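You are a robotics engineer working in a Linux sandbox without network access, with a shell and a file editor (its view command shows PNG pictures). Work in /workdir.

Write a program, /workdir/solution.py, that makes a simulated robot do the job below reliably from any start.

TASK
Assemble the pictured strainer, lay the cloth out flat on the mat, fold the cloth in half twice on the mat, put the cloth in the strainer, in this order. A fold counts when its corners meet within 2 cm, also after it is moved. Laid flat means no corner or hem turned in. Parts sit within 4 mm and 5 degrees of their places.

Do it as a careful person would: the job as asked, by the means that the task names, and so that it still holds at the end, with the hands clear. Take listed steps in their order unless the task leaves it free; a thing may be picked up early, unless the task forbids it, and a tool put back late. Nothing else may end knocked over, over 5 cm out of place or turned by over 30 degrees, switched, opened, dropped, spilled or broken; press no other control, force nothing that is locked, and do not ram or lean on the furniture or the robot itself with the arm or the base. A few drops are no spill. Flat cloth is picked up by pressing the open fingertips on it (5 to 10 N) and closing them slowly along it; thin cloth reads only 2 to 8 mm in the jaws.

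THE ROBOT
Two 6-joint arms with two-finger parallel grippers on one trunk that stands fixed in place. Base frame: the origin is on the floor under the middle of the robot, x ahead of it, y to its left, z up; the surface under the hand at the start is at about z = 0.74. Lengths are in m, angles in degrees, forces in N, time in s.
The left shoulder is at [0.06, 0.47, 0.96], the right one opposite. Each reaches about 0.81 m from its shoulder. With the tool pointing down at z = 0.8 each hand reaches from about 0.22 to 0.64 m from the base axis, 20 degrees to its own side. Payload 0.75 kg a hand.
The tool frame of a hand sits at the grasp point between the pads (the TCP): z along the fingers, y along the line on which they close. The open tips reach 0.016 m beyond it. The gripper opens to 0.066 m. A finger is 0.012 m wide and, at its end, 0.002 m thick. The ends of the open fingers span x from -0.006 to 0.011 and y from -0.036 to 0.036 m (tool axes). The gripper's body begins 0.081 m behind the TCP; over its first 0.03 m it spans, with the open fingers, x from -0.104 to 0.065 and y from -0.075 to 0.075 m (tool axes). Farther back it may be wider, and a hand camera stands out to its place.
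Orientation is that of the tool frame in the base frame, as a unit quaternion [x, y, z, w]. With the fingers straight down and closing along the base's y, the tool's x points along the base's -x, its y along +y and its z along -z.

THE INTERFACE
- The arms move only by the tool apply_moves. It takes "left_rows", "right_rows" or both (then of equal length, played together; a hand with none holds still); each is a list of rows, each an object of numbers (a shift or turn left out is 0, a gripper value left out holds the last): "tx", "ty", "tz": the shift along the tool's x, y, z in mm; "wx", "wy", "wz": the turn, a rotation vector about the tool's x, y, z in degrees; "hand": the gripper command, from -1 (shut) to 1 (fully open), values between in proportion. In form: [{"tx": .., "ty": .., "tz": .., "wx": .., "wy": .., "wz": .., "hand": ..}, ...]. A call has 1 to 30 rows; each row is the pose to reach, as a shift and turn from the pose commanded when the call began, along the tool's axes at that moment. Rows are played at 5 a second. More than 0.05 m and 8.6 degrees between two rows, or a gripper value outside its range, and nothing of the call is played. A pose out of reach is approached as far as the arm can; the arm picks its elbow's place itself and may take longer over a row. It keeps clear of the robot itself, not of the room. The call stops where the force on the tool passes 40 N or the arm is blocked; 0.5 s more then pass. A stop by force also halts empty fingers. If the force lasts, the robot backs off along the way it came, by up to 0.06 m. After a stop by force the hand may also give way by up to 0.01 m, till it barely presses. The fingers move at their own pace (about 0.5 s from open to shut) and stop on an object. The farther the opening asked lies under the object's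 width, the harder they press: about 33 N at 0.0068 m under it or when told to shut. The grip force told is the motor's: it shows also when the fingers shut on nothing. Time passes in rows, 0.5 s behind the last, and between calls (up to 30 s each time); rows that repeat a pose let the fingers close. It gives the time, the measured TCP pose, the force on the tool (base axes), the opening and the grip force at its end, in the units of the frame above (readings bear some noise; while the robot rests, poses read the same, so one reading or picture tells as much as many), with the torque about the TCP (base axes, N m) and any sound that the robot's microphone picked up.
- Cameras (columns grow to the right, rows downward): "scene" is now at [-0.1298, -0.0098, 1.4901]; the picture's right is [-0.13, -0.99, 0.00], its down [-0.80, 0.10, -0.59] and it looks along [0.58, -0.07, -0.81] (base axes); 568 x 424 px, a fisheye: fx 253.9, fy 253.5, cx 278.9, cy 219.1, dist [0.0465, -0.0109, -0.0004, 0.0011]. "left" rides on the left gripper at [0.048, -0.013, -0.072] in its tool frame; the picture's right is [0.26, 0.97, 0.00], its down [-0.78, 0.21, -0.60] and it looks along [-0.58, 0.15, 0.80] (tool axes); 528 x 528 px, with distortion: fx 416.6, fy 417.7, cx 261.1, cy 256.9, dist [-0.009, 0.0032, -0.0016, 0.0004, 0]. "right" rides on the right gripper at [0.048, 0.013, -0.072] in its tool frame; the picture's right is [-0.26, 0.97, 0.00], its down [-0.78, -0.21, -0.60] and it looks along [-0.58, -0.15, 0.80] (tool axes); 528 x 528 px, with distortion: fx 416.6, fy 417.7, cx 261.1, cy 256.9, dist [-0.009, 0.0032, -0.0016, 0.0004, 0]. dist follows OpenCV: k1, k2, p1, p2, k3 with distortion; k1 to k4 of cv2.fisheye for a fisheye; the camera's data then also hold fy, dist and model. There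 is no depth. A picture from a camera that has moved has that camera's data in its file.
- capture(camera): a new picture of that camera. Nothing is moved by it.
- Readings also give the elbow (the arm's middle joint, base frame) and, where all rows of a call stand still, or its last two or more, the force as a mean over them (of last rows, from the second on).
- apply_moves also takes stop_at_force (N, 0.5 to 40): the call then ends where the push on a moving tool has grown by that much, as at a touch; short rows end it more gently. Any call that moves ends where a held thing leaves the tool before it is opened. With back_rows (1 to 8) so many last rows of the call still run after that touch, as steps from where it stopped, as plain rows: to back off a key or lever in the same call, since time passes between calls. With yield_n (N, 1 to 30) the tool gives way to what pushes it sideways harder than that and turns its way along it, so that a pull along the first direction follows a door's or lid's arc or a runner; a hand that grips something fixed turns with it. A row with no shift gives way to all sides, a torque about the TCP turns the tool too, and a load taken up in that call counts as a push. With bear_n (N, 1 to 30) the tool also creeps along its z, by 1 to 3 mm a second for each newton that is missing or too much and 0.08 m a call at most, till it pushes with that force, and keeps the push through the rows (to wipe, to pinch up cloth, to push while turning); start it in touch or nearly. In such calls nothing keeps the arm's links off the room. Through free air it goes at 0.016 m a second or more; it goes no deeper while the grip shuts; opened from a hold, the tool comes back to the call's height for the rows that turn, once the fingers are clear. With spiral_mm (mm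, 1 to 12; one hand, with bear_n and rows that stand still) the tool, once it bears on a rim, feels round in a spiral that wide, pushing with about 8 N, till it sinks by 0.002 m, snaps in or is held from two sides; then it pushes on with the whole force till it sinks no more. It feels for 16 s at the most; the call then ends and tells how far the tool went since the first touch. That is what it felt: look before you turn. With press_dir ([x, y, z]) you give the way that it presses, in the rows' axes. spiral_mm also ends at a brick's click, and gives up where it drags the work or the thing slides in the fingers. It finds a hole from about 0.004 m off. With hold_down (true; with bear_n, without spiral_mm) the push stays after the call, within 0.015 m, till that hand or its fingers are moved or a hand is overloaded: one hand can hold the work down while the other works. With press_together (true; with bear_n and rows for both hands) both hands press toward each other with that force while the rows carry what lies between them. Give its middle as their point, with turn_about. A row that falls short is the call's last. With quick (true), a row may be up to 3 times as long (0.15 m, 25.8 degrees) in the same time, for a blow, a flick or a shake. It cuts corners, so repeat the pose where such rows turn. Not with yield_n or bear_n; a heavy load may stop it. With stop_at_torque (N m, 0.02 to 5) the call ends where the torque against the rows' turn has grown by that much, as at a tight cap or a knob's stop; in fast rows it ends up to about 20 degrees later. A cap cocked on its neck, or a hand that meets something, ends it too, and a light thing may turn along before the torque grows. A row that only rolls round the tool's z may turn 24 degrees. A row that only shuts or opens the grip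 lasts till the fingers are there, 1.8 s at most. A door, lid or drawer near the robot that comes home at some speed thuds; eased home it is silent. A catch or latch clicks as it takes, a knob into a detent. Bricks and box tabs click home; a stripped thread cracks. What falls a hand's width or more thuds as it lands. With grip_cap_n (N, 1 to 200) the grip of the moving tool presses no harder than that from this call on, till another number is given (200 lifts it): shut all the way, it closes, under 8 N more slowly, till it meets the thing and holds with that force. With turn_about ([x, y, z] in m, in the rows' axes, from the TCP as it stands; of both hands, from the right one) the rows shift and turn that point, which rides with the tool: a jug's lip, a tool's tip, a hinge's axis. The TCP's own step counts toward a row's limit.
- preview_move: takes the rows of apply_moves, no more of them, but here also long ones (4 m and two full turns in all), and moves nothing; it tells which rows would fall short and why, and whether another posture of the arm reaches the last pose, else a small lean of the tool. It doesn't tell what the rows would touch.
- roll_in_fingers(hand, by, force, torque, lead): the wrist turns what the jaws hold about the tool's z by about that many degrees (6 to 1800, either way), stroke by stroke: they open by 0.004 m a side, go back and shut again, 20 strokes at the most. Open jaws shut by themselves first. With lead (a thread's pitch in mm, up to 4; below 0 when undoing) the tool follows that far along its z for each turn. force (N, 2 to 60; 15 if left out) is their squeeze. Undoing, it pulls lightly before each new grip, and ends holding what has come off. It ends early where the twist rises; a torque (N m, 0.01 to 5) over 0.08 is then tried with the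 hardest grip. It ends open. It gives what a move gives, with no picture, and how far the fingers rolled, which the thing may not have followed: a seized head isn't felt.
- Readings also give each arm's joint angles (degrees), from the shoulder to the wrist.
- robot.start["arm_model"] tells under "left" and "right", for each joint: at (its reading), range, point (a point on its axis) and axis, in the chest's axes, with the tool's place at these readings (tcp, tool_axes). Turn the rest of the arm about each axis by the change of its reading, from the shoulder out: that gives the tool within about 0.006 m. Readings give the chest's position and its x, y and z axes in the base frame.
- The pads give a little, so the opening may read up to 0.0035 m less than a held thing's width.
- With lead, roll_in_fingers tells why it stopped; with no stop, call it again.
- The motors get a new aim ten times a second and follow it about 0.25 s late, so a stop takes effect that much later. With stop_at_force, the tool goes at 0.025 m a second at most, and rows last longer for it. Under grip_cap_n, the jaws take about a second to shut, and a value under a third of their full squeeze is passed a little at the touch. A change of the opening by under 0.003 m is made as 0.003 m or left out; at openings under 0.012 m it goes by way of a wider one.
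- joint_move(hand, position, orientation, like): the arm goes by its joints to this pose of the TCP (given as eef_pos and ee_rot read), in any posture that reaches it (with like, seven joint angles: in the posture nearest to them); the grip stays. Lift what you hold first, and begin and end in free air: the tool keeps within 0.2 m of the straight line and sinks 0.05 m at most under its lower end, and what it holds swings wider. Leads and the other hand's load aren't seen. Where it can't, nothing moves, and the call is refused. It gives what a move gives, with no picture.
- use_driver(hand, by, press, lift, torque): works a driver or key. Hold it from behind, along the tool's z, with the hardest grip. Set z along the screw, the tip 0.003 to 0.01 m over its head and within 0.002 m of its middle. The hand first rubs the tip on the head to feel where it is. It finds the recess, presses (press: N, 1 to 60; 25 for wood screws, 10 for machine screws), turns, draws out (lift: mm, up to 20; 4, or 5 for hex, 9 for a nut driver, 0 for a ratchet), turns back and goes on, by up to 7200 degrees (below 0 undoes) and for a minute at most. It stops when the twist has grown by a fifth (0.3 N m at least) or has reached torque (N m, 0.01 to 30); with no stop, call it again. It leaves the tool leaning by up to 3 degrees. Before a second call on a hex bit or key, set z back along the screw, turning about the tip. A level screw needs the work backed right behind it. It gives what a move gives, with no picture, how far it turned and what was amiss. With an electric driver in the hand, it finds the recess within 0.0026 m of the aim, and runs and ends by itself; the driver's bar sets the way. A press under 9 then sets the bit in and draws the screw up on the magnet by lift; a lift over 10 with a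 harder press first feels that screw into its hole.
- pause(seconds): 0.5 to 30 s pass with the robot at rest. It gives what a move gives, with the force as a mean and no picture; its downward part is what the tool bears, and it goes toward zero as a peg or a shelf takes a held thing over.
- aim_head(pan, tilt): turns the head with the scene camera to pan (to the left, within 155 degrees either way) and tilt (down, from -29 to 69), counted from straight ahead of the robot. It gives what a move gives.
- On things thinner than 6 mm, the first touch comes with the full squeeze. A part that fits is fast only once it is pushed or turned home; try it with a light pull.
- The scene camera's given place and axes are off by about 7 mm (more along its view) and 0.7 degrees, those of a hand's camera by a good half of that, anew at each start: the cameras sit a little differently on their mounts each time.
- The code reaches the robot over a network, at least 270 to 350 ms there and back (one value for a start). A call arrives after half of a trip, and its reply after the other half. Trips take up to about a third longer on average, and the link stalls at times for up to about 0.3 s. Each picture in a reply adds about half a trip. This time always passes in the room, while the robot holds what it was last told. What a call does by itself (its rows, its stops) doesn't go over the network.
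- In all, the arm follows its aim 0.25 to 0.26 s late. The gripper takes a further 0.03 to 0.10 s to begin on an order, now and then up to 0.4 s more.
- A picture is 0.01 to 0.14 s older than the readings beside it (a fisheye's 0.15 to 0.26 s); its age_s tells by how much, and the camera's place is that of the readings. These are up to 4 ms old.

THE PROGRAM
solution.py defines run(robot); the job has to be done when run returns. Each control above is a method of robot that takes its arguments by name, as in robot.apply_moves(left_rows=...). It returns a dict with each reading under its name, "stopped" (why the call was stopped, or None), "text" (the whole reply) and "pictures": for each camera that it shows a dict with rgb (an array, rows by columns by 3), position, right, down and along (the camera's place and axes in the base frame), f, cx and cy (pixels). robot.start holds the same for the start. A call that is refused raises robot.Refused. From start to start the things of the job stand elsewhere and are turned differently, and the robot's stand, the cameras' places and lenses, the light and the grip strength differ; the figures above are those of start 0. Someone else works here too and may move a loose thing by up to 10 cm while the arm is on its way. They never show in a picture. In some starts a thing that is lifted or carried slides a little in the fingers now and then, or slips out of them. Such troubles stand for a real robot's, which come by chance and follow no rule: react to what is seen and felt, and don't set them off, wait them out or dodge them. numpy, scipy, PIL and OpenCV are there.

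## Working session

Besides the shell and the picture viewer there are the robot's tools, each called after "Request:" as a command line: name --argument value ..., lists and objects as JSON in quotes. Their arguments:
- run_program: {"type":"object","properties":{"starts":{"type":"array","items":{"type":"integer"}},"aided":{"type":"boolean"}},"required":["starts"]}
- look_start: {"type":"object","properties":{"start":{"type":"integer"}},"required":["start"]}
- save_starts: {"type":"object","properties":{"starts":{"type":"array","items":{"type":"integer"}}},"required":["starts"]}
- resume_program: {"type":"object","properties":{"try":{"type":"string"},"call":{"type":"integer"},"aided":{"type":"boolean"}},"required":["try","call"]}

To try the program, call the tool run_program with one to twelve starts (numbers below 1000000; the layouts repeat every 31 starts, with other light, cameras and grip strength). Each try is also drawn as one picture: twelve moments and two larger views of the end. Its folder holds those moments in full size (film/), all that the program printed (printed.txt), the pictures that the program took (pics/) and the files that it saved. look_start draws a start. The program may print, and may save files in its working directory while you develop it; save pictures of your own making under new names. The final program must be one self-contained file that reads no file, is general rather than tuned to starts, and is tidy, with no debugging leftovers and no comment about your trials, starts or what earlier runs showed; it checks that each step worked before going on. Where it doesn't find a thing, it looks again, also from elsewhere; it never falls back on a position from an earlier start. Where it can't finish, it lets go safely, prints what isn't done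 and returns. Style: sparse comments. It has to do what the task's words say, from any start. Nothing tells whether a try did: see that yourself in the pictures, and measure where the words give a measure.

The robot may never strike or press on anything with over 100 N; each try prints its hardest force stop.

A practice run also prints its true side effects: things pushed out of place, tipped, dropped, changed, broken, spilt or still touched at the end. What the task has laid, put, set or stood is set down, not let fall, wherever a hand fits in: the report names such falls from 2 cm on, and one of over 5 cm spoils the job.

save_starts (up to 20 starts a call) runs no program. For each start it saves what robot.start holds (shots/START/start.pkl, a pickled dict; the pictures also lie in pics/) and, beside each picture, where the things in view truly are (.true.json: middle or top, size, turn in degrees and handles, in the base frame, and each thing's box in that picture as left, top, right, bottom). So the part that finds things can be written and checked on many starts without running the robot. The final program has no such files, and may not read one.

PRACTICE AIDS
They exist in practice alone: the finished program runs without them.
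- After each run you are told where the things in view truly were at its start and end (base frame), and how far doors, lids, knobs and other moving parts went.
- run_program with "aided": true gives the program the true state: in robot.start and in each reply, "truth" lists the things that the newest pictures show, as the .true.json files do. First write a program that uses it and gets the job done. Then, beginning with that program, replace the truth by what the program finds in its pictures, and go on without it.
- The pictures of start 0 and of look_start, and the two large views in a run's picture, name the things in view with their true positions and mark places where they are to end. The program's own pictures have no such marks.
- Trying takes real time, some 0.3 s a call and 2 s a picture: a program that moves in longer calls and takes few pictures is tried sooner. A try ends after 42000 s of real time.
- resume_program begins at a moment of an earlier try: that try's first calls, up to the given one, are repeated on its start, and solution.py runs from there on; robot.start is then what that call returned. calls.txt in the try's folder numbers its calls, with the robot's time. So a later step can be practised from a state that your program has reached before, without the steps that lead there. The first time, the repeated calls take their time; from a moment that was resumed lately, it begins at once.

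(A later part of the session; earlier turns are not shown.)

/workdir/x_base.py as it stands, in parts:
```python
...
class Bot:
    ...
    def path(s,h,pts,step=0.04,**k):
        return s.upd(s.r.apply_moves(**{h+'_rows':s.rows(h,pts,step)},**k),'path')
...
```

View /workdir/v/a.png

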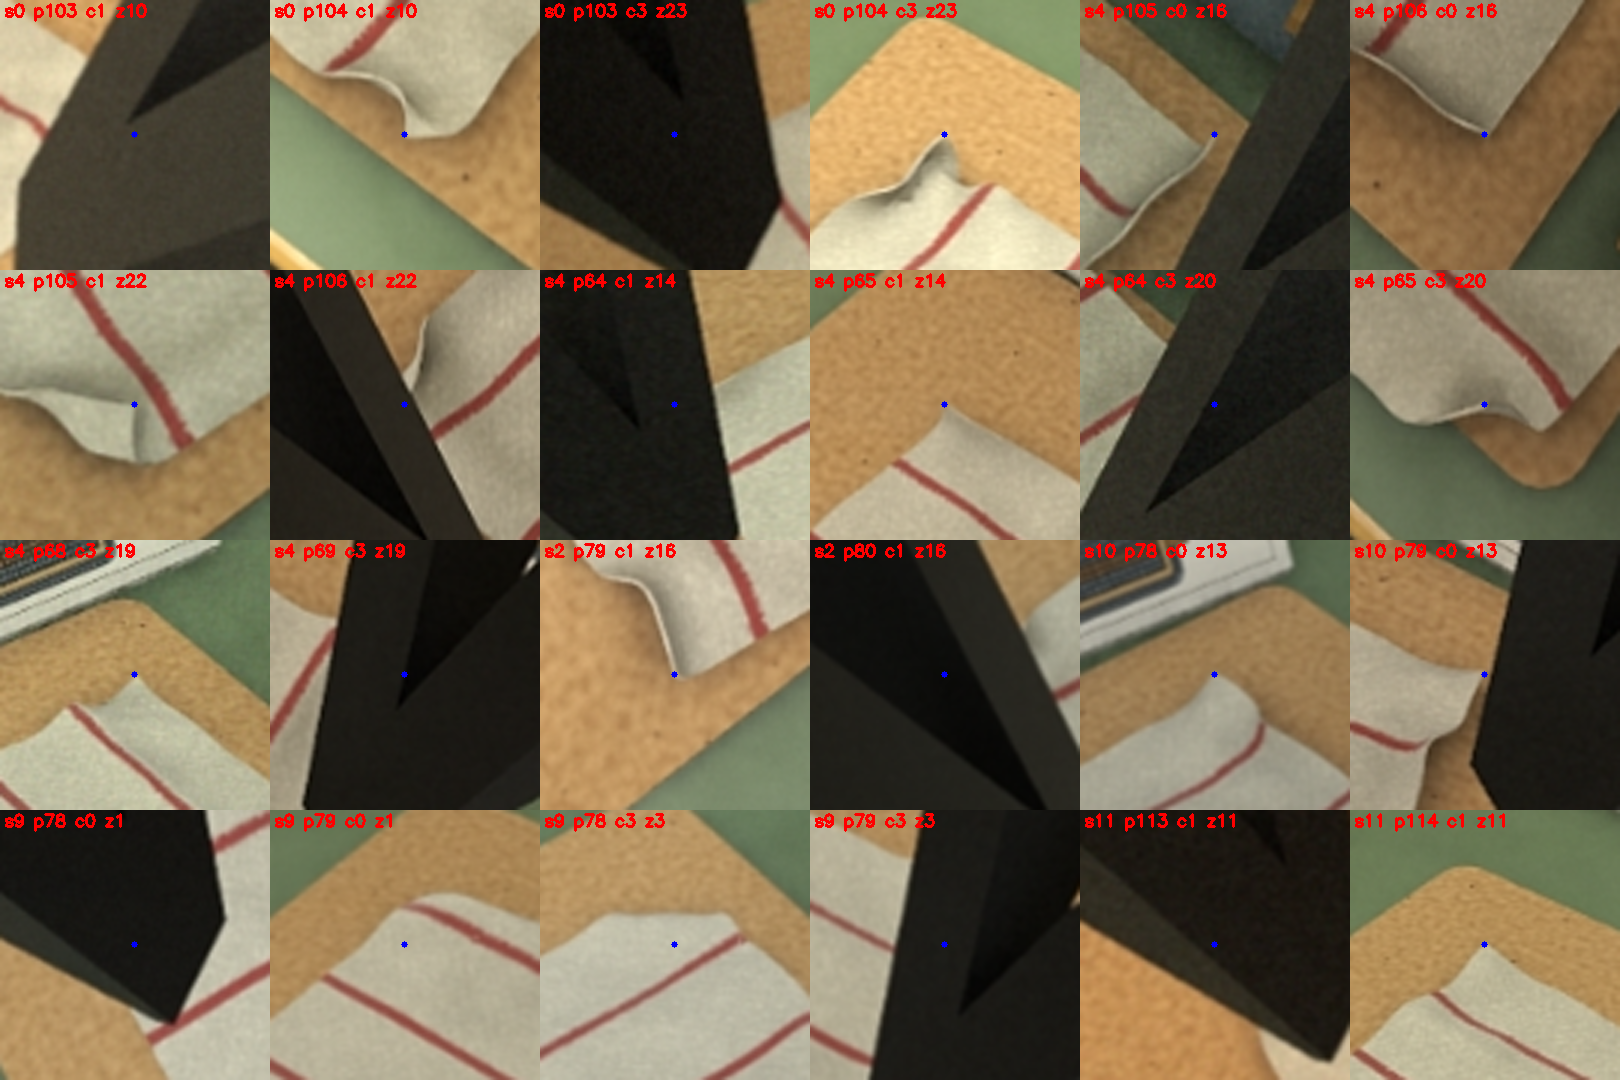

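```bash
cd /workdir && python3 - <<'EOF'
import glob,os,re
for s in (4,6,9):
    d=f'runs/019_start{s}'
    P=sorted(glob.glob(d+'/pics/*.png'),key=lambda f:int(os.path.basename(f).split('_')[0]))
    T=[float(l.split()[1]) for l in open(d+'/calls.txt') if 'capture' in l]
    P=[p for p in P if not os.path.basename(p).startswith('000_')][-len(T):]
    t0=os.path.getmtime(P[0])
    print(s,[(int(T[i]),int(os.path.getmtime(P[i])-t0)) for i in range(0,len(T),10)])
EOF
cat src/50_assembly.py
```

```text
4 [(7, 0), (48, 0), (95, 0), (177, 0), (267, 0), (334, 0), (443, 0), (663, 0), (735, 0), (813, 0), (972, 0), (1206, 0)]
6 [(7, 0), (49, 0), (99, 0), (181, 0), (261, 0), (333, 0), (402, 0), (489, 0), (558, 0), (701, 0), (856, 0), (1047, 0), (1202, 0), (1288, 0)]
9 [(7, 0), (48, 0), (96, 0), (172, 0), (253, 0), (321, 0), (406, 0), (586, 0), (773, 0), (1019, 0), (1214, 0)]


# ---------------------------------------------------------------- assembling

SQUARE_IN_HAND = np.r_[0.004, 0.008, 0.003, np.radians([4, 0.5, 2])]
IN_HAND = np.r_[0.004, 0.008, 0.003, np.radians([4, 12, 2])]
NEAR_SEAT = np.r_[0.004, 0.004, 0.004, np.radians([2, 6, 1.5])]
# A part that is held up is tried again beside the place where its seat is seen: x and y in mm, heading in degrees.
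TRIES = [(-0.3, -0.5, 0), (-1.2, -0.5, 0), (0.7, -0.5, 0), (-0.3, -1.8, 0.35), (-0.3, 1, -0.35), (-2.1, -0.5, 0), (1.6, -0.5, 0),
         (-1.2, -1.8, -0.35), (0.7, 1, 0.35)]


def finger_points(opening):
    return np.array([[x * (0.006 + 0.15 * back), side * (opening / 2 + outer * (0.002 + 0.42 * back)), TIP - back]
                     for back in np.arange(0, 0.07, 0.004) for side in (1, -1) for x in (1, -1) for outer in (0, 1)])


def plan_grasp(arm, middle, looks, thickness, depth, rolls, obstacles, tilt=0):
    """The most upright reachable tool pose astride a bar that keeps the fingers off the obstacles, and its opening."""
    best = np.inf, None, None
    for look, roll, pitch in itertools.product(looks, rolls, range(-24, 25, 6)):
        cost = abs(roll) / 8 + abs(pitch) / 12
        R = turn(toward(look) * np.radians(tilt + roll)) @ tool_down(look, pitch)
        T = pose(middle + R[:, 2] * (depth - TIP), R)
        if cost > best[0] or any(arm.reach(S, margin=4) is None for S in (T, shifted(T, UP * 0.07), backed(T, 0.09))):
            continue
        opening = thickness * (np.cos(np.radians(roll)) + abs(np.sin(np.radians(roll)))) + 0.012
        room = min([1] + [shape.distance(S, apply(T, finger_points(opening))) for shape, S in obstacles])
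        cost += 700 * max(0, 0.004 - room) + abs(arm.reach(T)[5]) / 10
        if cost < best[0]:
            best = cost, T, opening
    if best[1] is None:
        raise Failed(f'a part lies out of the {arm.name} arm\'s reach')
    return best[1:]


def squared(held):
    """A held rail's pose once its sides lie flat against the pads."""
    across = held[:3, 0] * np.sign(held[1, 0])
    R = turn(unit(np.cross(across, [0, 1, 0])) * np.arccos(np.clip(across[1], -1, 1))) @ held[:3, :3]
    return pose(apply(held, [0, 0, 0.016]) * [1, 0, 1] - R[:, 2] * 0.016, R)


def offset(shape, A, B):
    return norm(apply(A, shape.points) - apply(B, shape.points)).max()


class Assembly:
    def __init__(self, rig, mat):
        self.rig, self.mat = rig, mat
        self.dish = None
        self.filled = []
        self.loose = []
        self.notch_heading = None
        self.taken_from = None
        self.side_yaws = [-62, -92]

    def fixed(self):
        return [(DISH, self.dish)] + [(RAIL, self.dish @ seat) for seat in self.filled]

    def stand_by(self):
        self.rig.go({self.rig.left: pose([0.3, self.mat[1, 3] + 0.2, 1.0], tool_down(-65, 10))})

    def side_views(self, target):
        """The left hand's pictures from two sides of the dish. They renew its pose while no sieve hides its rim."""
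        self.side_yaws.reverse()
        views = sum((self.rig.look_at(self.rig.left, target, yaw, 15, 0.37, 0) for yaw in self.side_yaws), [])
        dish, agree = fit([DISH_RIM], views, self.dish, ON_TABLE, (0.008, 0.004, 0.002), self.fixed()[1:])
        dbg('side dish', len(views), agree, mm(difference(dish, self.dish)))  # DBG
        if agree > 0.25 and len(self.filled) < 3:
            self.dish = dish
        return views

    def close_on(self, arm, part, grasp, opening, widths):
        """Go down to the grasp and shut; returns the part's pose in the hand, or comes back up without it."""
        rig = self.rig
        rig.move(arm, backed(grasp, 0.035), width=opening)
        rig.settle([arm], 0.0012, 0.7, 3)
        if rig.move(arm, grasp, step=0.012) and (rig.settle([arm], 0.0015, 0.7, 2) or rig.arrived(arm, 0.005, 2)):
            dbg('at grasp', mm(difference(arm.tool(), grasp)), arm.width, opening)  # DBG
            rig.grip([arm], 0)
            dbg('gripped', arm.width, arm.grip_force, mm(difference(arm.tool(), grasp)))  # DBG
            if widths[0] < arm.width < widths[1]:
                rig.holding = [arm]
                if part[2, 3] < MAT_TOP + 0.005:
                    self.taken_from = part
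                return inverse(arm.tool()) @ part
            rig.grip([arm], opening)
        rig.move(arm, backed(grasp, 0.09))

    def let_go(self, arm, opening):
        self.rig.holding = []
        self.rig.grip([arm], opening)
        self.rig.move(arm, backed(arm.tool(arm.goal), 0.04), step=0.015)
        self.rig.rise(arm, 0.07, FULL_OPEN)

    def put_back(self, held, place):
        """Stand a part that did not go in where it was taken from."""
        arm = self.rig.right
        if arm.width > 0.003:
            above = shifted(place, UP * ((arm.tool(arm.goal) @ held)[2, 3] - place[2, 3]))
            if self.rig.move(arm, above @ inverse(held), step=0.025):
                self.rig.move(arm, place @ inverse(held), step=0.008)

    def measure_held(self, shapes, held, target):
        """The held part's pose in the right hand, or None if it is not seen there."""
        views, tool = self.side_views(target), self.rig.right.tool()
        best, square = (0, None), shapes == [RAIL] and self.rig.right.width < 0.0165
        if square:
            held = squared(held)
        for slide, tilt in itertools.product((0, -0.02, 0.02), (0, -0.12, 0.12)):
            guess = tool @ pose([slide, 0, 0], turn([0, tilt, 0])) @ held
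            part, agree = fit(shapes, views, guess, SQUARE_IN_HAND if square else IN_HAND, others=self.fixed())
            best = max(best, (agree, part), key=lambda b: b[0])
            if agree > 0.6:
                break
        dbg('held', best[0], best[1] is not None and mm(difference(best[1], tool @ held)))  # DBG
        return inverse(tool) @ best[1] if best[0] > 0.3 else None

    def lower_into(self, shapes, held, seat, hover):
        """Bring the held part over its seat, line it up and ease it in, or else put it back. True if it went in."""
        rig, arm = self.rig, self.rig.right
        tries = iter(TRIES)
        for _ in range(len(TRIES)):
            if not rig.move(arm, shifted(self.dish @ seat, UP * hover) @ inverse(held), step=0.03) or arm.width < 0.003:
                break
            measured = self.measure_held(shapes, held, (self.dish @ seat)[:3, 3] + UP * 0.03)
            if measured is None:
                continue
            change, held = offset(shapes[0], held, measured), measured
            if change < 0.015:
                x, y, degrees = next(tries)
                if self.ease_in(held, self.dish @ seat @ pose([x / 1000, y / 1000, 0], spin(degrees))):
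                    return True
                rig.rise(arm, hover - (arm.tool(arm.goal) @ held)[2, 3] + (self.dish @ seat)[2, 3])
        dbg('GAVE UP', arm.width)  # DBG
        self.put_back(held, self.taken_from)
        return False

    def ease_in(self, held, seat):
        """Straight down, kept in line by the readings until just above the notches. False if the part is held up."""
        rig, arm = self.rig, self.rig.right
        trim = np.zeros(6)
        for height in (0.023, 0.0195, 0.016, 0.013, 0.0105, 0.005, 0.0015, -0.001):
            goal = shifted(seat, UP * height)
            if not rig.move(arm, nudged(goal, trim) @ inverse(held), step=0.006) or arm.width < 0.003:
                return False
            error = difference(arm.tool() @ held, goal)
            dbg('eased', height, mm(error))  # DBG
            if height > 0.018:
                trim -= 0.8 * error
            elif height > 0.01:
                trim -= np.where(np.abs(error) > [0.0002, 0.0004, 1, 1, 1, 0.002], 0.7 * error, 0)
            if 0 < height < 0.018 and error[2] > 0.003:
                return False
        if 0.0024 < error[2] < 0.0045:
            wiggle = [nudged(goal, trim + [0, y, 0, 0, 0, y * 4]) for y in (0.003, -0.003, 0)]
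            rig.move(arm, *(T @ inverse(held) for T in wiggle), step=0.003)
            error = difference(arm.tool() @ held, goal)
            dbg('eased', 'wiggled', mm(error))  # DBG
        return error[2] < 0.003 and arm.width > 0.003

    def inspect(self, shapes, seat):
        """Where the released part is seen (None if not near its seat), and whether it sits in the seat."""
        views = self.side_views((self.dish @ seat)[:3, 3] + UP * 0.02)
        for x, z in ((0, 0), (0, 0.008), (0.012, 0.008), (-0.012, 0.008)):
            part, agree = fit(shapes, views, shifted(self.dish @ seat, [x, 0, z]), NEAR_SEAT, others=self.fixed())
            if agree > 0.35:
                break
        dbg('inspect', agree, mm(difference(part, self.dish @ seat)), offset(shapes[0], part, self.dish @ seat))  # DBG
        return (part, offset(shapes[0], part, self.dish @ seat) < 0.0035) if agree > 0.35 else (None, False)

    # ------------------------------------------------------------ rails

    def survey(self):
        rig = self.rig
        rig.park()
        self.dish, views = find_dish(rig, self.filled)
        for yaw, shift in ((-90, 0.0), (90, 0.05)):
            views += rig.look_at(rig.right, [0.65, self.dish[1, 3] + shift, TABLE], yaw, -15, 0.42, -0.2)
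        self.loose = sorted(rails_on_table(views, self.dish, self.mat, 3 - len(self.filled), self.fixed()), key=lambda T: T[0, 3])
        if len(self.loose) + len(self.filled) < 3:
            rig.park(rig.right)
            views = views[:1] + self.side_views(self.dish[:3, 3] + UP * 0.05)
            fallen = rail_on_dish(views, self.dish, self.mat, self.fixed() + [(RAIL, T) for T in self.loose])
            self.loose[:0] = [] if fallen is None else [fallen]
        dbg('true rails', [(t['centre'], t['yaw']) for t in truth('bearer rail') or []])  # DBG

    def take_rail(self, rail):
        """Pick the rail up; returns its pose in the hand, or None."""
        rig, arm = self.rig, self.rig.right
        obstacles = self.fixed() + [(RAIL, T) for T in self.loose]

        def plan(rail):
            look = wrap(heading(rail[:, 0]), 180) - 90
            tilt = np.degrees(np.arctan2(np.cross(UP, rail[:3, 2]) @ toward(look), rail[2, 2]))
            return plan_grasp(arm, apply(rail, [0, 0, 0.016]), [look], 0.016, 0.0085, range(-44, 45, 4), obstacles, 0.6 * tilt)

        rig.go({arm: backed(plan(rail)[0], 0.09)})
        spread, least = (ON_TABLE, 0.4) if rail[2, 3] < TABLE + 0.003 else (NEAR_SEAT, 0.1)
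        seen, agree = fit([RAIL], [rig.look(arm)], rail, spread, (0.008, 0.004, 0.002), obstacles)
        dbg('rail again', agree, mm(difference(seen, rail)))  # DBG
        if agree < least:
            return None
        grasp, opening = plan(seen)
        dbg('grasp', grasp[:3, 3], grasp[:3, 2], opening)  # DBG
        held = self.close_on(arm, seen, grasp, opening, (0.011, 0.025))
        if held is None:
            return None
        if arm.width > 0.0165 and grasp[2, 2] > -0.9:
            # Caught by its edges at a slant: stand it where the hand can take it from above.
            nearer = shifted(grasp, [min(0, max(self.dish[0, 3] + 0.27 - seen[0, 3], -0.08)), 0, 0])
            rig.move(arm, shifted(grasp, UP * 0.008), shifted(nearer, UP * 0.008), nearer, step=0.01)
        elif rig.rise(arm, max(TABLE + 0.072 - seen[2, 3], 0.035)):
            return squared(held) if arm.width < 0.0165 else held

    def place_rail(self, seat):
        rig, rail = self.rig, None
        for _ in range(8):
            dbg_time()  # DBG
            if rail is None:
                if not self.loose:
                    self.survey()
                if not self.loose:
                    continue
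                rail = self.loose.pop(0)
            self.stand_by()
            held, rail = self.take_rail(rail), None
            went_in = held is not None and self.lower_into([RAIL], held, seat, 0.034)
            if rig.holding:
                self.let_go(rig.right, 0.03)
            if went_in:
                rail, done = self.inspect([RAIL], seat)
                if done:
                    self.filled.append(seat)
                    return
            if rail is None:
                self.loose = []
        raise Failed('a rail could not be set into its notches')

    # ------------------------------------------------------------ sieve

    def ground(self, p):
        return MAT_TOP if square_distance(self.mat, p) < MAT_HALF else TABLE

    def sight_sieve(self, arm, place, distance=0.36):
        for _ in range(2):
            views = self.rig.look_at(arm, at(place, 0.776), arm.bearing(place), -18, distance, -0.2)
            sieve = find_sieve(views, place, self.ground(place)) if views else None
            if sieve is None or norm(sieve[:2, 3] - place[:2]) < 0.06:
                break
            place = sieve[:3, 3]
        return sieve

    def notch_side(self, sieve):
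        """The sieve's pose with the notched walls on its y axis."""
        options, views = [sieve, sieve @ pose([0, 0, 0], spin(90))], []
        for yaw in (45, 80, 15):
            look = yaw + heading(sieve[:, 0])
            views += self.rig.look_at(self.rig.left, sieve[:3, 3] - toward(look) * 0.08, look, 12, 0.33, 0)
            contrasts = [notch_contrast(views, T) for T in options]
            dbg('notches', len(views), contrasts)  # DBG
            if abs(contrasts[0] - contrasts[1]) > 0.15:
                break
        return options[int(np.argmax(contrasts))]

    def take_sieve(self, arm, sieve, wall):
        """Grip the middle of a wall (its heading from the sieve's x); returns the sieve's pose in the hand, or None."""
        def plan(sieve):
            looks = heading(sieve[:, 0]) + wall + np.array([90, -90])
            return plan_grasp(arm, apply(sieve, toward(wall) * 0.1045 + UP * 0.026), looks, 0.012, 0.01, [0], [])

        self.rig.go({arm: backed(plan(sieve)[0], 0.1)})
        seen, agree = fit([SIEVE_RIM], [self.rig.look(arm)], sieve, ON_TABLE, (0.006, 0.003, 0.002))
        dbg('sieve again', agree, mm(difference(seen, sieve)))  # DBG
        return self.close_on(arm, seen, *plan(seen), (0.003, 0.011)) if agree > 0.4 else None

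    def fetch_sieve(self, place):
        """The left hand stands the sieve on the mat, where the right hand reaches it, with its notches along y."""
        rig, arm = self.rig, self.rig.left
        for shift in (0.33, 0.1, 0.5) if self.notch_heading is None else (0.05, 0.33, 0.5):
            sieve = self.sight_sieve(arm, self.mat[:3, 3] + [-0.06, shift, 0], 0.42)
            if sieve is not None:
                break
        else:
            return False
        if self.notch_heading is None:
            sieve = self.notch_side(sieve)
            rig.rise(arm, 0.06)
        elif abs(wrap(heading(sieve[:, 0]) - self.notch_heading, 180)) > 45:
            sieve = sieve @ pose([0, 0, 0], spin(90))
        if norm(apply(sieve, [0, 0.1, 0]) - arm.shoulder) > norm(apply(sieve, [0, -0.1, 0]) - arm.shoulder) or sieve[1, 1] < -0.8:
            sieve = sieve @ pose([0, 0, 0], spin(180))
        held = self.take_sieve(arm, sieve, 90)
        if held is None:
            return False
        start, high = arm.tool(arm.goal) @ held, MAT_TOP + 0.035
        clear = at([place[0, 3], self.mat[1, 3] + 0.03], high)
        turns = [pose(clear, spin(a)) for a in np.linspace(heading(start[:, 0]), heading(place[:, 0]), 5)]
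        route = [shifted(start, UP * 0.04)] + turns + [shifted(place, UP * 0.035)]
        carried = rig.move(arm, *(T @ inverse(held) for T in route), step=0.025)
        dbg('carried', carried, arm.width, mm(difference(arm.tool(), arm.tool(arm.goal))))  # DBG
        self.notch_heading = heading((arm.tool() @ held)[:, 0])
        if carried:
            rig.move(arm, place @ inverse(held), step=0.007, force=-2 * UP)
        self.let_go(arm, 0.026)
        return carried

    def place_sieve(self):
        rig, arm = self.rig, self.rig.right
        middle = self.mat[:3, 3]
        place = pose([middle[0] - 0.065, np.clip(0, middle[1] - 0.05, middle[1] + 0.05), MAT_TOP], self.dish[:3, :3])
        sieve = None
        for _ in range(8):
            dbg_time()  # DBG
            if sieve is None:
                rig.park()
                if not self.fetch_sieve(place):
                    continue
                rig.park(rig.left)
                sieve = self.sight_sieve(arm, place[:3, 3])
                if sieve is None:
                    continue
            else:
                self.stand_by()
            held, sieve = self.take_sieve(arm, sieve, 180), None
            if held is None:
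                continue
            if rig.rise(arm, TABLE + 0.095 - (arm.tool() @ held)[2, 3]):
                self.lower_into([SIEVE, SIEVE_RIM], held, SIEVE_SEAT, 0.04)
            self.let_go(arm, 0.024)
            sieve, done = self.inspect([SIEVE, SIEVE_RIM], SIEVE_SEAT)
            if done:
                return
        raise Failed('the sieve could not be set on the rails')


def assemble(rig, mat):
    """Returns the sieve's pose."""
    work = Assembly(rig, mat)
    for seat in RAIL_SEATS:
        work.place_rail(seat)
    work.place_sieve()
    rig.park()
    return work.dish @ SIEVE_SEAT
```

```bash
cd /workdir && for s in 1 5 8; do echo == $s; awk '/STATE/{exit} 1' runs/019_start$s/dbg.txt | sed -e 's/array//g; s/np.float64//g; s/  */ /g' | grep -i "eased\|RAIL\|SIEVE\|put\|slip" | cut -c1-130 | head -64; done
```

```text
== 1
[43 87s p19] rail 0.9997363 0.9811 [ 0.6353 -0.2502 0.74 ] 8.5501
[43 87s p19] rail 0.99958754 0.9452 [ 0.5611 -0.252 0.74 ] -6.5875
[43 87s p19] rail 0.9928255 0.9854 [ 0.7186 -0.3155 0.74 ] 2.9875
[43 87s p19] true rails [([0.558, -0.252, 0.757], -96.0), ([0.716, -0.315, 0.757], -87.0), ([0.633, -0.25, 0.757], -81.0)]
[46 97s p20] rail again 1.0 [-0.5 0.6 -0. 0. 0. -0. ]
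[60 117s p22] eased 0.023 [-0.1 -1.2 -1.2 -0. -0. -0.1]
[61 118s p22] eased 0.0195 [-2. -0.5 -0.6 -0.1 0.5 -0.1]
[62 119s p22] eased 0.016 [ 1.4 0.9 0.9 0.2 -0.3 0.2]
[63 120s p22] eased 0.013 [ 1.2 1.1 0.6 0.2 -0.4 0.1]
[64 121s p22] eased 0.0105 [ 0.8 0.7 0.1 0.2 -0.4 0.1]
[65 122s p22] eased 0.005 [ 0.3 0.2 0.2 0.2 -0.4 0.1]
[66 124s p22] eased 0.0015 [ 0.5 0.4 0.7 0.2 -0.4 0.1]
[67 125s p22] eased -0.001 [ 0.6 0.3 3.1 0.2 -0.5 0.2]
[68 126s p22] eased wiggled [ 0.5 0.4 3.1 0.4 -0.7 0.1]
[75 134s p24] eased 0.023 [ 0.7 -0. 0. -0. -0. 0.1]
[76 135s p24] eased 0.0195 [ 0.4 -0.6 0.4 -0. 0.1 -0. ]
[77 136s p24] eased 0.016 [ 0.4 0.1 0.4 -0. 0.1 0.1]
[78 137s p24] eased 0.013 [-0. 0.1 -0.2 -0. 0.1 0.1]
[79 138s p24] eased 0.0105 [-0.5 -0.3 -1.4 -0. 0.2 -0.1]
[80 140s p24] eased 0.005 [-0.3 -0.4 2.3 -0.1 0.2 -0. ]
[81 141s p24] eased 0.0015 [ 0. -0.3 5.5 0. 0.1 -0. ]
[88 148s p26] eased 0.023 [ 0.6 0.3 0.5 0.1 -0.1 0.2]
[89 150s p26] eased 0.0195 [-0.4 -0.7 -1.4 -0.3 0.3 0.1]
[90 151s p26] eased 0.016 [ 0.7 0.1 0.9 0.1 -0.1 0.1]
[91 152s p26] eased 0.013 [ 0.6 -0.1 0.4 0.3 -0.3 -0.1]
[92 153s p26] eased 0.0105 [ 0. 0.3 0.4 0.3 -0.3 0. ]
[93 154s p26] eased 0.005 [-0.1 0.5 2. 0.4 -0.4 -0. ]
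[94 155s p26] eased 0.0015 [ 0.1 0.5 3.7 0.4 -0.5 0. ]
[101 163s p28] eased 0.023 [ 0.1 -1.2 -0.4 -0.1 0.1 -0.1]
[102 164s p28] eased 0.0195 [ 0.6 -0.5 0. -0.1 -0. 0.1]
[103 165s p28] eased 0.016 [ 0.1 0.8 0.4 0. -0.2 0.2]
[104 166s p28] eased 0.013 [ 0.1 0.8 -0.1 0.2 0.1 -0.4]
[105 167s p28] eased 0.0105 [ 0.3 0.9 0. 0.3 -0.1 -0.2]
[106 168s p28] eased 0.005 [-0. 0.4 0.8 0.2 0.1 0.2]
[107 169s p28] eased 0.0015 [0.4 0.6 2.5 0.2 0. 0.3]
[108 170s p28] eased -0.001 [0.5 0.6 5. 0.3 0. 0.3]
[115 178s p30] eased 0.023 [-0.9 -1.8 -1.5 -0.1 0.1 -0.2]
[116 180s p30] eased 0.0195 [ 0.5 0.1 -0.4 0. -0.1 -0.1]
[117 181s p30] eased 0.016 [ 0. 0.3 0.3 0. -0. 0.4]
[118 182s p30] eased 0.013 [ 0.4 0.2 1. -0. 0. 0.1]
[119 183s p30] eased 0.0105 [ 0.4 0.6 1.4 0.1 -0.1 0.1]
[120 184s p30] eased 0.005 [ 0.7 1. 3.5 0.2 -0.1 0.1]
[127 192s p32] eased 0.023 [ 0.9 -0.7 0.1 -0.1 0.2 -0. ]
[128 193s p32] eased 0.0195 [ 0.2 0.1 -0.2 0.2 -0.1 -0. ]
[129 194s p32] eased 0.016 [-0.6 -0.4 1.1 0.2 -0.1 -0. ]
[130 195s p32] eased 0.013 [-0.1 -1.3 0.1 -0.1 -0.1 -0. ]
[131 196s p32] eased 0.0105 [-0.2 0.1 0.3 -0. -0.2 0. ]
[132 198s p32] eased 0.005 [ 0.4 0.8 2.9 0.2 -0.4 -0. ]
[133 199s p32] eased 0.0015 [ 0.5 0.6 6.3 0.1 -0.4 0. ]
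[140 206s p34] eased 0.023 [-0. 0.4 0.5 0.2 -0.1 0.3]
[141 207s p34] eased 0.0195 [-1.8 -1.3 -1.4 -0.3 0.5 0.2]
[142 208s p34] eased 0.016 [-0.1 -1.2 -1. -0.3 0.1 -0.4]
[143 210s p34] eased 0.013 [-0.9 -1. -1.6 -0.5 0.4 -0.4]
[144 211s p34] eased 0.0105 [ 1.7 1.6 -0.6 -0.4 -0.1 0.5]
[145 212s p34] eased 0.005 [ 2.9 2. 3.8 0. -0.4 0.3]
[152 219s p36] eased 0.023 [ 1. 0.9 1.3 -0. 0.2 0.4]
[153 220s p36] eased 0.0195 [-0.4 -0.4 -0.8 0.1 0.1 0.3]
[154 221s p36] eased 0.016 [-0.2 -1.6 -0.3 -0.2 -0.1 -0.1]
[155 222s p36] eased 0.013 [ 0.6 -0.6 -0.5 -0.1 -0.2 -0.3]
[156 224s p36] eased 0.0105 [ 1.2 0.7 -1. 0.1 -0.3 -0. ]
[157 225s p36] eased 0.005 [ 0.5 0.4 1.5 -0.1 -0.2 0.1]
[158 226s p36] eased 0.0015 [ 0.3 0.7 3. -0.1 -0.2 0.1]
[165 233s p38] eased 0.023 [ 1.5 0.6 0.2 -0.2 -0.2 -0.3]
[166 234s p38] eased 0.0195 [ 0.4 -0.1 -0.3 0.4 0.1 0.3]
== 5
[48 100s p21] rail 1.0 0.5096 [ 0.5537 -0.3676 0.74 ] 0.699
[48 100s p21] rail 0.9994065 0.9505 [ 0.6345 -0.395 0.74 ] -3.1869
[48 100s p21] rail 0.9970151 0.9677 [ 0.709 -0.4194 0.74 ] 5.6115
[48 100s p21] true rails [([0.554, -0.361, 0.757], -89.0), ([0.635, -0.387, 0.757], -93.0), ([0.71, -0.41, 0.757], 96.0)]
[51 111s p22] rail again 1.0 [ 0.4 -0.4 -0. 0. 0. 0. ]
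[66 133s p24] eased 0.023 [-0.9 -2. -1.9 -0.2 0.4 -0.2]
[67 134s p24] eased 0.0195 [ 1.4 0.4 -0.1 0. -0.2 0.1]
[68 135s p24] eased 0.016 [ 1.1 0.9 1.1 0. -0.2 0.2]
[69 136s p24] eased 0.013 [-0. 0.7 0.7 -0.1 0.1 0. ]
[70 137s p24] eased 0.0105 [ 0.2 0.5 2.3 -0.1 -0. -0. ]
[71 138s p24] eased 0.005 [-0.4 0.2 4.2 0. -0.2 -0. ]
[78 146s p26] eased 0.023 [ 0.7 1.5 -1.5 -0.3 0.3 0. ]
[79 147s p26] eased 0.0195 [-0.3 -0.3 -0.4 0.2 0.1 -0. ]
[80 148s p26] eased 0.016 [ 0.1 -0.6 0.8 0.2 -0.1 -0.1]
[81 150s p26] eased 0.013 [ 0.2 -0.7 0.2 0.1 -0.2 0. ]
[82 151s p26] eased 0.0105 [-1.4 -0.6 0.6 -0. 0.2 -0.2]
[83 152s p26] eased 0.005 [-0.5 0.3 1. -0. 0.2 0.1]
[84 153s p26] eased 0.0015 [-0.2 0.5 3.4 0.2 0. 0.4]
[91 161s p28] eased 0.023 [ 0.7 0.6 -0.2 -0. 0.2 -0. ]
[92 162s p28] eased 0.0195 [ 0.1 0.4 -1. -0. 0.1 0.2]
[93 163s p28] eased 0.016 [ 0.2 -0.1 0.3 -0.1 -0.2 0.2]
[94 164s p28] eased 0.013 [-0.4 -0.2 0.8 0.1 -0.1 -0.5]
[95 166s p28] eased 0.0105 [-0.3 -0.5 -0.2 0.1 -0.1 -0.2]
[96 167s p28] eased 0.005 [-0.6 -0.7 1.4 0. 0.1 0. ]
[97 168s p28] eased 0.0015 [ 0.2 -0.4 0.8 -0. 0.1 0.1]
[98 169s p28] eased -0.001 [ 0.6 -0.5 2.3 -0. -0.1 0.1]
[108 181s p31] rail again 1.0 [-2.6 -0.5 0.1 -0.2 3.1 -0.3]
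[120 198s p33] eased 0.023 [-0.2 -0.9 -0.4 -0.1 0.1 -0. ]
[121 199s p33] eased 0.0195 [ 0.3 -0.5 -0.2 -0.1 0.1 0. ]
[122 200s p33] eased 0.016 [ 0. 0.4 -0.2 -0.1 0.1 0. ]
[123 201s p33] eased 0.013 [ 0.2 0.3 0.4 -0.1 0. 0. ]
[124 202s p33] eased 0.0105 [ 0.5 0.6 -0.2 -0.1 0. 0. ]
[125 203s p33] eased 0.005 [ 0.9 0.5 0.5 -0.1 0. -0. ]
[126 204s p33] eased 0.0015 [ 1.2 0.5 3.8 -0. -0.1 -0. ]
[133 212s p35] eased 0.023 [ 2.9 0.7 -0.3 -0.2 0. -0. ]
[134 214s p35] eased 0.0195 [ 0.6 0.1 -0.5 -0. -0.1 -0.3]
[135 215s p35] eased 0.016 [-1.3 0. 0.6 0.3 0.3 0.2]
[136 216s p35] eased 0.013 [-1.4 -0.7 -0.2 0.1 0.4 0.4]
[137 217s p35] eased 0.0105 [0. 0.1 0.3 0.2 0.4 0.2]
[138 218s p35] eased 0.005 [0.9 0.4 1.9 0.2 0.2 0.1]
[139 219s p35] eased 0.0015 [0.9 0.3 4.4 0.2 0.1 0. ]
[146 227s p37] eased 0.023 [-0.6 0.2 -1.2 0. 0.2 -0.2]
[147 228s p37] eased 0.0195 [ 0.5 0.4 0.9 0.1 -0.1 -0.2]
[148 229s p37] eased 0.016 [-0.5 -0.1 -0.2 -0.1 -0. 0.1]
[149 230s p37] eased 0.013 [-0.5 -0.4 -1.3 -0.2 0.1 0.2]
[150 232s p37] eased 0.0105 [-0.5 -0.2 -1.2 -0.1 0.1 0.2]
[151 233s p37] eased 0.005 [ 0.4 -0.2 -1.3 -0.2 -0.1 0.2]
[152 234s p37] eased 0.0015 [ 0.6 -0.4 -1.3 -0.3 -0.1 0.2]
[153 235s p37] eased -0.001 [ 0.9 -0.4 -0.3 -0.3 -0.1 0.2]
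[163 247s p40] rail again 1.0 [-2.6 1. 1.5 0. 4.2 -0.3]
[177 266s p42] eased 0.023 [ 1.2 1.3 -0.8 -0.1 -0. -0.2]
[178 267s p42] eased 0.0195 [-1.8 1.2 1.1 0.1 0.3 -0.1]
[179 268s p42] eased 0.016 [ 0. 0.3 0.6 0.2 -0.4 0.3]
[180 269s p42] eased 0.013 [-0.6 -1.4 -0.2 -0.1 0. 0.4]
[181 270s p42] eased 0.0105 [ 0. -1.1 0.2 -0. -0.1 0.1]
[182 272s p42] eased 0.005 [ 0.6 -0.3 0.7 -0.1 -0.3 -0.4]
[183 273s p42] eased 0.0015 [ 1. -0.4 0.5 -0.1 -0.3 -0.4]
[184 274s p42] eased -0.001 [ 1.1 -0.4 2.9 -0.1 -0.3 -0.4]
[185 275s p42] eased wiggled [ 1.8 -0.3 2.8 0. -0.4 -0.5]
[195 288s p45] rail again 1.0 [-2.6 -0.5 0.2 -0.1 2.8 -0.3]
[208 306s p47] eased 0.023 [-0.9 -0.7 -1.3 -0.1 0.1 -0.3]
[209 307s p47] eased 0.0195 [-0.3 0.6 0. 0.2 -0.1 -0.1]
[210 308s p47] eased 0.016 [-0.9 0. -0.7 0. 0.2 0.2]
[211 309s p47] eased 0.013 [-0.6 -0.3 -0.6 -0.1 0.2 0.1]
== 8
[48 97s p21] rail 0.99945724 0.9038 [ 0.5989 -0.3715 0.74 ] -2.4301
[48 97s p21] rail 0.99861944 0.9646 [ 0.6742 -0.3714 0.74 ] 9.6614
[48 97s p21] rail 0.9967971 1.0 [ 0.5483 -0.3973 0.74 ] 2.0891
[48 97s p21] true rails [([0.551, -0.399, 0.757], -88.0), ([0.601, -0.373, 0.757], -92.0), ([0.677, -0.373, 0.757], -80.0)]
[51 108s p22] rail again 1.0 [ 1.2 1.4 -0. 0. 0. -0. ]
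[63 126s p24] eased 0.023 [-0. -0.4 -0.9 0.1 0. -0.3]
[64 126s p24] eased 0.0195 [-1.5 -0.4 -0.2 -0.1 0.5 0.2]
[65 128s p24] eased 0.016 [ 0.5 0.5 -0.4 -0.3 -0.2 -0. ]
[66 129s p24] eased 0.013 [ 0.8 0.6 0.3 -0.3 -0.3 0.1]
[67 130s p24] eased 0.0105 [ 1. 0.3 0.1 -0.3 -0.3 0.1]
[68 131s p24] eased 0.005 [ 0.1 0.6 0. -0.2 -0.3 0.1]
[69 132s p24] eased 0.0015 [ 0.1 0.9 1.9 -0. -0.2 0.1]
[70 133s p24] eased -0.001 [ 0.4 0.9 4.1 -0. -0.3 0.1]
[71 135s p24] eased wiggled [ 0.9 -0.8 0. -0.1 -0.5 0. ]
[81 147s p27] rail again 1.0 [ 0.2 -0.2 -0.3 -0.7 2.3 -0.1]
[92 161s p29] eased 0.023 [-0.1 0.5 -0.2 -0.2 0.1 -0.3]
[93 162s p29] eased 0.0195 [-0.3 0.9 0.2 -0.1 0.3 0.1]
[94 163s p29] eased 0.016 [ 0.8 1.1 0.9 0.2 -0.1 0.1]
[95 164s p29] eased 0.013 [-0.2 0.6 0.4 0.2 -0.1 0.1]
[96 166s p29] eased 0.0105 [-1. -0.4 0.7 0.2 -0. 0. ]
[97 167s p29] eased 0.005 [-0.3 -1.2 1.9 0.2 -0.1 -0.1]
[98 168s p29] eased 0.0015 [ 0.1 -1.1 3.3 0.2 -0.2 -0.1]
[110 181s p33] eased 0.023 [ 0.3 0.6 -0.5 0. 0.1 -0.2]
[111 182s p33] eased 0.0195 [ 0.4 -0.1 -0. -0. 0.1 -0.3]
[112 183s p33] eased 0.016 [-0.6 -0.7 -0.1 -0.1 0.3 0.3]
[113 184s p33] eased 0.013 [-0.1 -0. -0.6 0.1 0.2 -0. ]
[114 185s p33] eased 0.0105 [ 0.7 0.3 -0.2 0.1 -0.1 -0.1]
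[115 186s p33] eased 0.005 [ 0.2 -0. 1.8 0. 0. -0.2]
[116 187s p33] eased 0.0015 [ 0.3 0.1 4.3 0.1 -0. -0.2]
[123 195s p35] eased 0.023 [ 0.5 0.6 -0.7 0. 0.3 -0.3]
[124 196s p35] eased 0.0195 [ 0.2 -0.6 0.5 -0.1 -0.1 -0.3]
[125 197s p35] eased 0.016 [-0.8 -0.9 -0.9 -0.2 0.4 0.1]
[126 198s p35] eased 0.013 [ 0.6 1.2 -0.1 0.2 0. 0.6]
[127 199s p35] eased 0.0105 [ 1.1 0.9 0.3 0.1 -0.2 -0. ]
[128 200s p35] eased 0.005 [ 0.7 0.1 0.1 -0.1 -0.1 0.1]
[129 201s p35] eased 0.0015 [ 0.7 0. 1.2 -0.1 -0.1 0.1]
[130 202s p35] eased -0.001 [ 0.8 -0. 3.5 -0. -0.1 0.1]
[131 204s p35] eased wiggled [ 1.4 -0.1 2.6 0.3 -0.4 -0.1]
[141 217s p38] rail again 1.0 [ 0.7 -0.7 -0.6 -0.6 2.7 -0.1]
[156 236s p40] eased 0.023 [-1.3 0.4 -1.2 -0.1 0.3 0.2]
[157 238s p40] eased 0.0195 [ 1.1 0.6 -0.9 -0.1 -0.1 -0.3]
[158 239s p40] eased 0.016 [ 0.4 0.1 0.4 0. -0.2 -0.4]
[159 240s p40] eased 0.013 [-0. -0. 0.2 -0. 0.1 -0. ]
[160 241s p40] eased 0.0105 [ 0.3 0. -0.1 -0. -0.1 0.1]
[161 242s p40] eased 0.005 [ 0.7 -0.1 0.6 -0.1 -0. 0.3]
[162 243s p40] eased 0.0015 [ 1.1 -0.4 0.7 -0.1 -0. 0.3]
[163 244s p40] eased -0.001 [ 1.3 -0.4 1. -0.1 -0.1 0.2]
[173 258s p43] rail again 1.0 [ 0.7 1.2 0. -0. 0. 0. ]
[187 277s p45] eased 0.023 [ 0. -1.1 -1. -0.1 0.2 -0.2]
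[188 278s p45] eased 0.0195 [ 0.7 -0.1 -0.1 0.1 0.1 -0.3]
[189 279s p45] eased 0.016 [ 1.4 0.3 0.3 0. -0.1 0. ]
[190 280s p45] eased 0.013 [ 0.8 0.5 0.4 -0.1 -0.2 0.4]
[191 281s p45] eased 0.0105 [-1.1 0.9 0.7 0.1 -0.3 0.2]
[192 282s p45] eased 0.005 [-0.5 0.6 0.8 0.1 -0.3 0.1]
[193 283s p45] eased 0.0015 [-0.1 0.3 2.1 0.1 -0.4 0.2]
[194 284s p45] eased -0.001 [ 0.1 0.3 4.5 0.1 -0.4 0.1]
[201 292s p47] eased 0.023 [-0.8 -0.7 -0.7 0.1 0.2 0. ]
[202 293s p47] eased 0.0195 [-1. -2.1 -0.6 -0.4 0.4 -0.2]
[203 294s p47] eased 0.016 [ 1.4 1.5 1.1 0.3 -0.3 -0.1]
[204 295s p47] eased 0.013 [ 1. 1.5 0.5 0.3 -0.3 0.5]
[205 296s p47] eased 0.0105 [ 0.8 0.8 0.8 0.2 -0.3 -0.1]
[206 297s p47] eased 0.005 [ 0.4 0.1 0.8 0.1 -0.4 -0.1]
[207 298s p47] eased 0.0015 [ 0.7 -0.2 0.3 0.1 -0.4 -0.1]
[208 299s p47] eased -0.001 [ 0.8 -0.3 0.6 0. -0.4 -0.1]
```

```bash
cd /workdir && cat src/40_parts.py | head -60; cat an13.py; grep -n "RAIL\b\|RAIL =\|DISH =\|SIEVE =" src/15_shapes.py src/10_core.py src/30_calibration.py | head
```

```text
# ---------------------------------------------------------------- the parts of the strainer

def mirrored(*boxes):
    """The boxes and their mirror images in y."""
    return list(boxes) + [[(a[0], -b[1], a[2]), (b[0], -a[1], b[2])] for a, b in boxes]


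def frame(outer, inner, low, high):
    return mirrored([(-outer, inner, low), (outer, outer, high)]) + [
        [(inner, -outer, low), (outer, outer, high)], [(-outer, -outer, low), (-inner, outer, high)]]


def off_notches(p):
    return (np.abs(p[:, :2]).min(1) < 100) & ((np.abs(p[:, 0]) > 100) | (np.abs(wrap(p[:, 0], 75)) > 13))


def lit_blue(view):
    return blueness(view) + view.light


def lit_wood(view):
    return 0.5 * woodiness(view) + view.light


# Each part's origin is in the middle of its underside. Rails and notches run along y.
DISH = Shape(frame(120, 113, 0, 50), blueness)
DISH_RIM = Shape([[(-120, -120, 47.5), (120, 120, 48)], [(-118, -118, 48), (118, 118, 50)]], lit_blue, off_notches)
RAIL = Shape([[(-8, -136, 8), (8, 136, 24)]] + mirrored([(-8, 122, 0), (8, 136, 8)], [(-8, 110, 24), (8, 136, 34)]), woodiness)
SIEVE = Shape(frame(108, 101, 0, 36), woodiness, lambda p: (np.abs(p[:, :2]).max(1) > 107) & ((p[:, 2] > 1) | off_notches(p)))
SIEVE_RIM = Shape(frame(108, 101, 35.5, 36), lit_wood, lambda p: (p[:, 2] > 35.9) & (np.abs(p[:, :2]).max(1) < 102))
RAIL_SEATS = [pose([x, 0, 0.034]) for x in (-0.075, 0, 0.075)]
SIEVE_SEAT = pose([0, 0, 0.051])
MESH_HEIGHT = 0.011
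ASKEW = np.r_[0.01, 0.01, 0.01, np.radians([8, 8, 4])]


def dish_in(views, centre, half_x, half_y):
    plan = Plan(at(centre, TABLE + 0.04), half_x, half_y, 0.004)
    image = cv2.morphologyEx(hull(plan, views, blueness), cv2.MORPH_CLOSE, disc(5))
    bands = [(1, 0, 116, 0, 116), (-0.4, 128, 148, 0, 116), (-0.4, 0, 116, 128, 148)]
    return best_pose(plan, *search(plan, image, bands, range(-42, 45, 3)))


def find_dish(rig, rails):
    """The dish's pose, and a picture from above it. The rails are those seated on it."""
    for tilt in (45, 52):
        rig.take(rig.robot.aim_head(pan=0, tilt=tilt))
        T, score = dish_in([rig.look()], [0.48, -0.2], 0.26, 0.5)
        if score > 0.3:
            views = rig.look_at(rig.right, at(T[:3, 3], 0.79), 0, -18, 0.37, -0.2)
            guesses = [shifted(T, [dx, 0, 0]) for dx in ((0, -0.03, 0.03, -0.06, 0.06) if rails else (0,))]
            T, agree = max((fit([DISH_RIM], views, S, ON_TABLE, (0.02, 0.01, 0.004, 0.002), [(RAIL, S @ seat) for seat in rails])
                            for S in guesses), key=lambda found: found[1])
            dbg('dish', score, agree, T[:3, 3], heading(T[:, 0]), truth('stoneware dish'))  # DBG
            if agree > 0.4:
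                return T, views
            rig.park(rig.right)
    raise Failed('the dish was not found')
"""true offset of the rail at each ease step"""
import pickle,sys,re,glob,numpy as np
for d in sorted(glob.glob(f'runs/{sys.argv[1]}_start*'),key=lambda d:int(d.split('start')[1])):
    start,calls,notes=pickle.load(open(d+'/log.pkl','rb')); calls=[c for c in calls if not isinstance(c[2],str)]
    dish=None; seq=[]; last=-9
    def flush():
        if seq:
            a=np.array(seq); k=np.argmin(np.abs(a[:,3]-8.3))
            print(d[5:],int(a[0,0]),'seat',int(a[0,8]),'n',len(a),'end h %.1f'%a[-1,3],'| est x',a[:,1].round(1).tolist()[:7],'true x',a[:,4].astype(int).tolist()[:7],'yaw',a[k,7],'ty',a[k,5])
        seq.clear()
    for l in open(d+'/dbg.txt'):
        m=re.match(r'\[(\d+) .*\] eased (\d) \[(.*)\]',l)
        if not m: continue
        n=int(m[1]); v=[float(x) for x in m[3].split()]
        if n!=last+1: flush()
        last=n
        for c in calls[max(0,n-12):n]:
            for t in c[2].get('truth') or []:
                if t['name']=='stoneware dish': dish=np.array(t['centre'])
        rails=[t for t in calls[n-1][2].get('truth') or [] if t['name']=='bearer rail']
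        if not rails or dish is None or calls[n-1][2]['right_width']<0.012: continue
        r=min(rails,key=lambda t:abs(t['centre'][0]-calls[n-1][2]['right_eef_pos'][0])+abs(t['centre'][1]-dish[1]))
        o=(np.array(r['centre'])-dish)*1000; seat=round(o[0]/75)
        seq.append([n,v[0],v[1],v[2],round(o[0]-75*seat),round(o[1]),o[2],(r['yaw']%180)-90,seat])
    flush()
src/30_calibration.py:7:MAT_OFF_SIEVE = Shape(MAT.boxes * 1000, woodiness, lambda p: (np.abs(p[:, :2]).min(1) < 155) & (p[:, 1] < 140), spacing=10)
```

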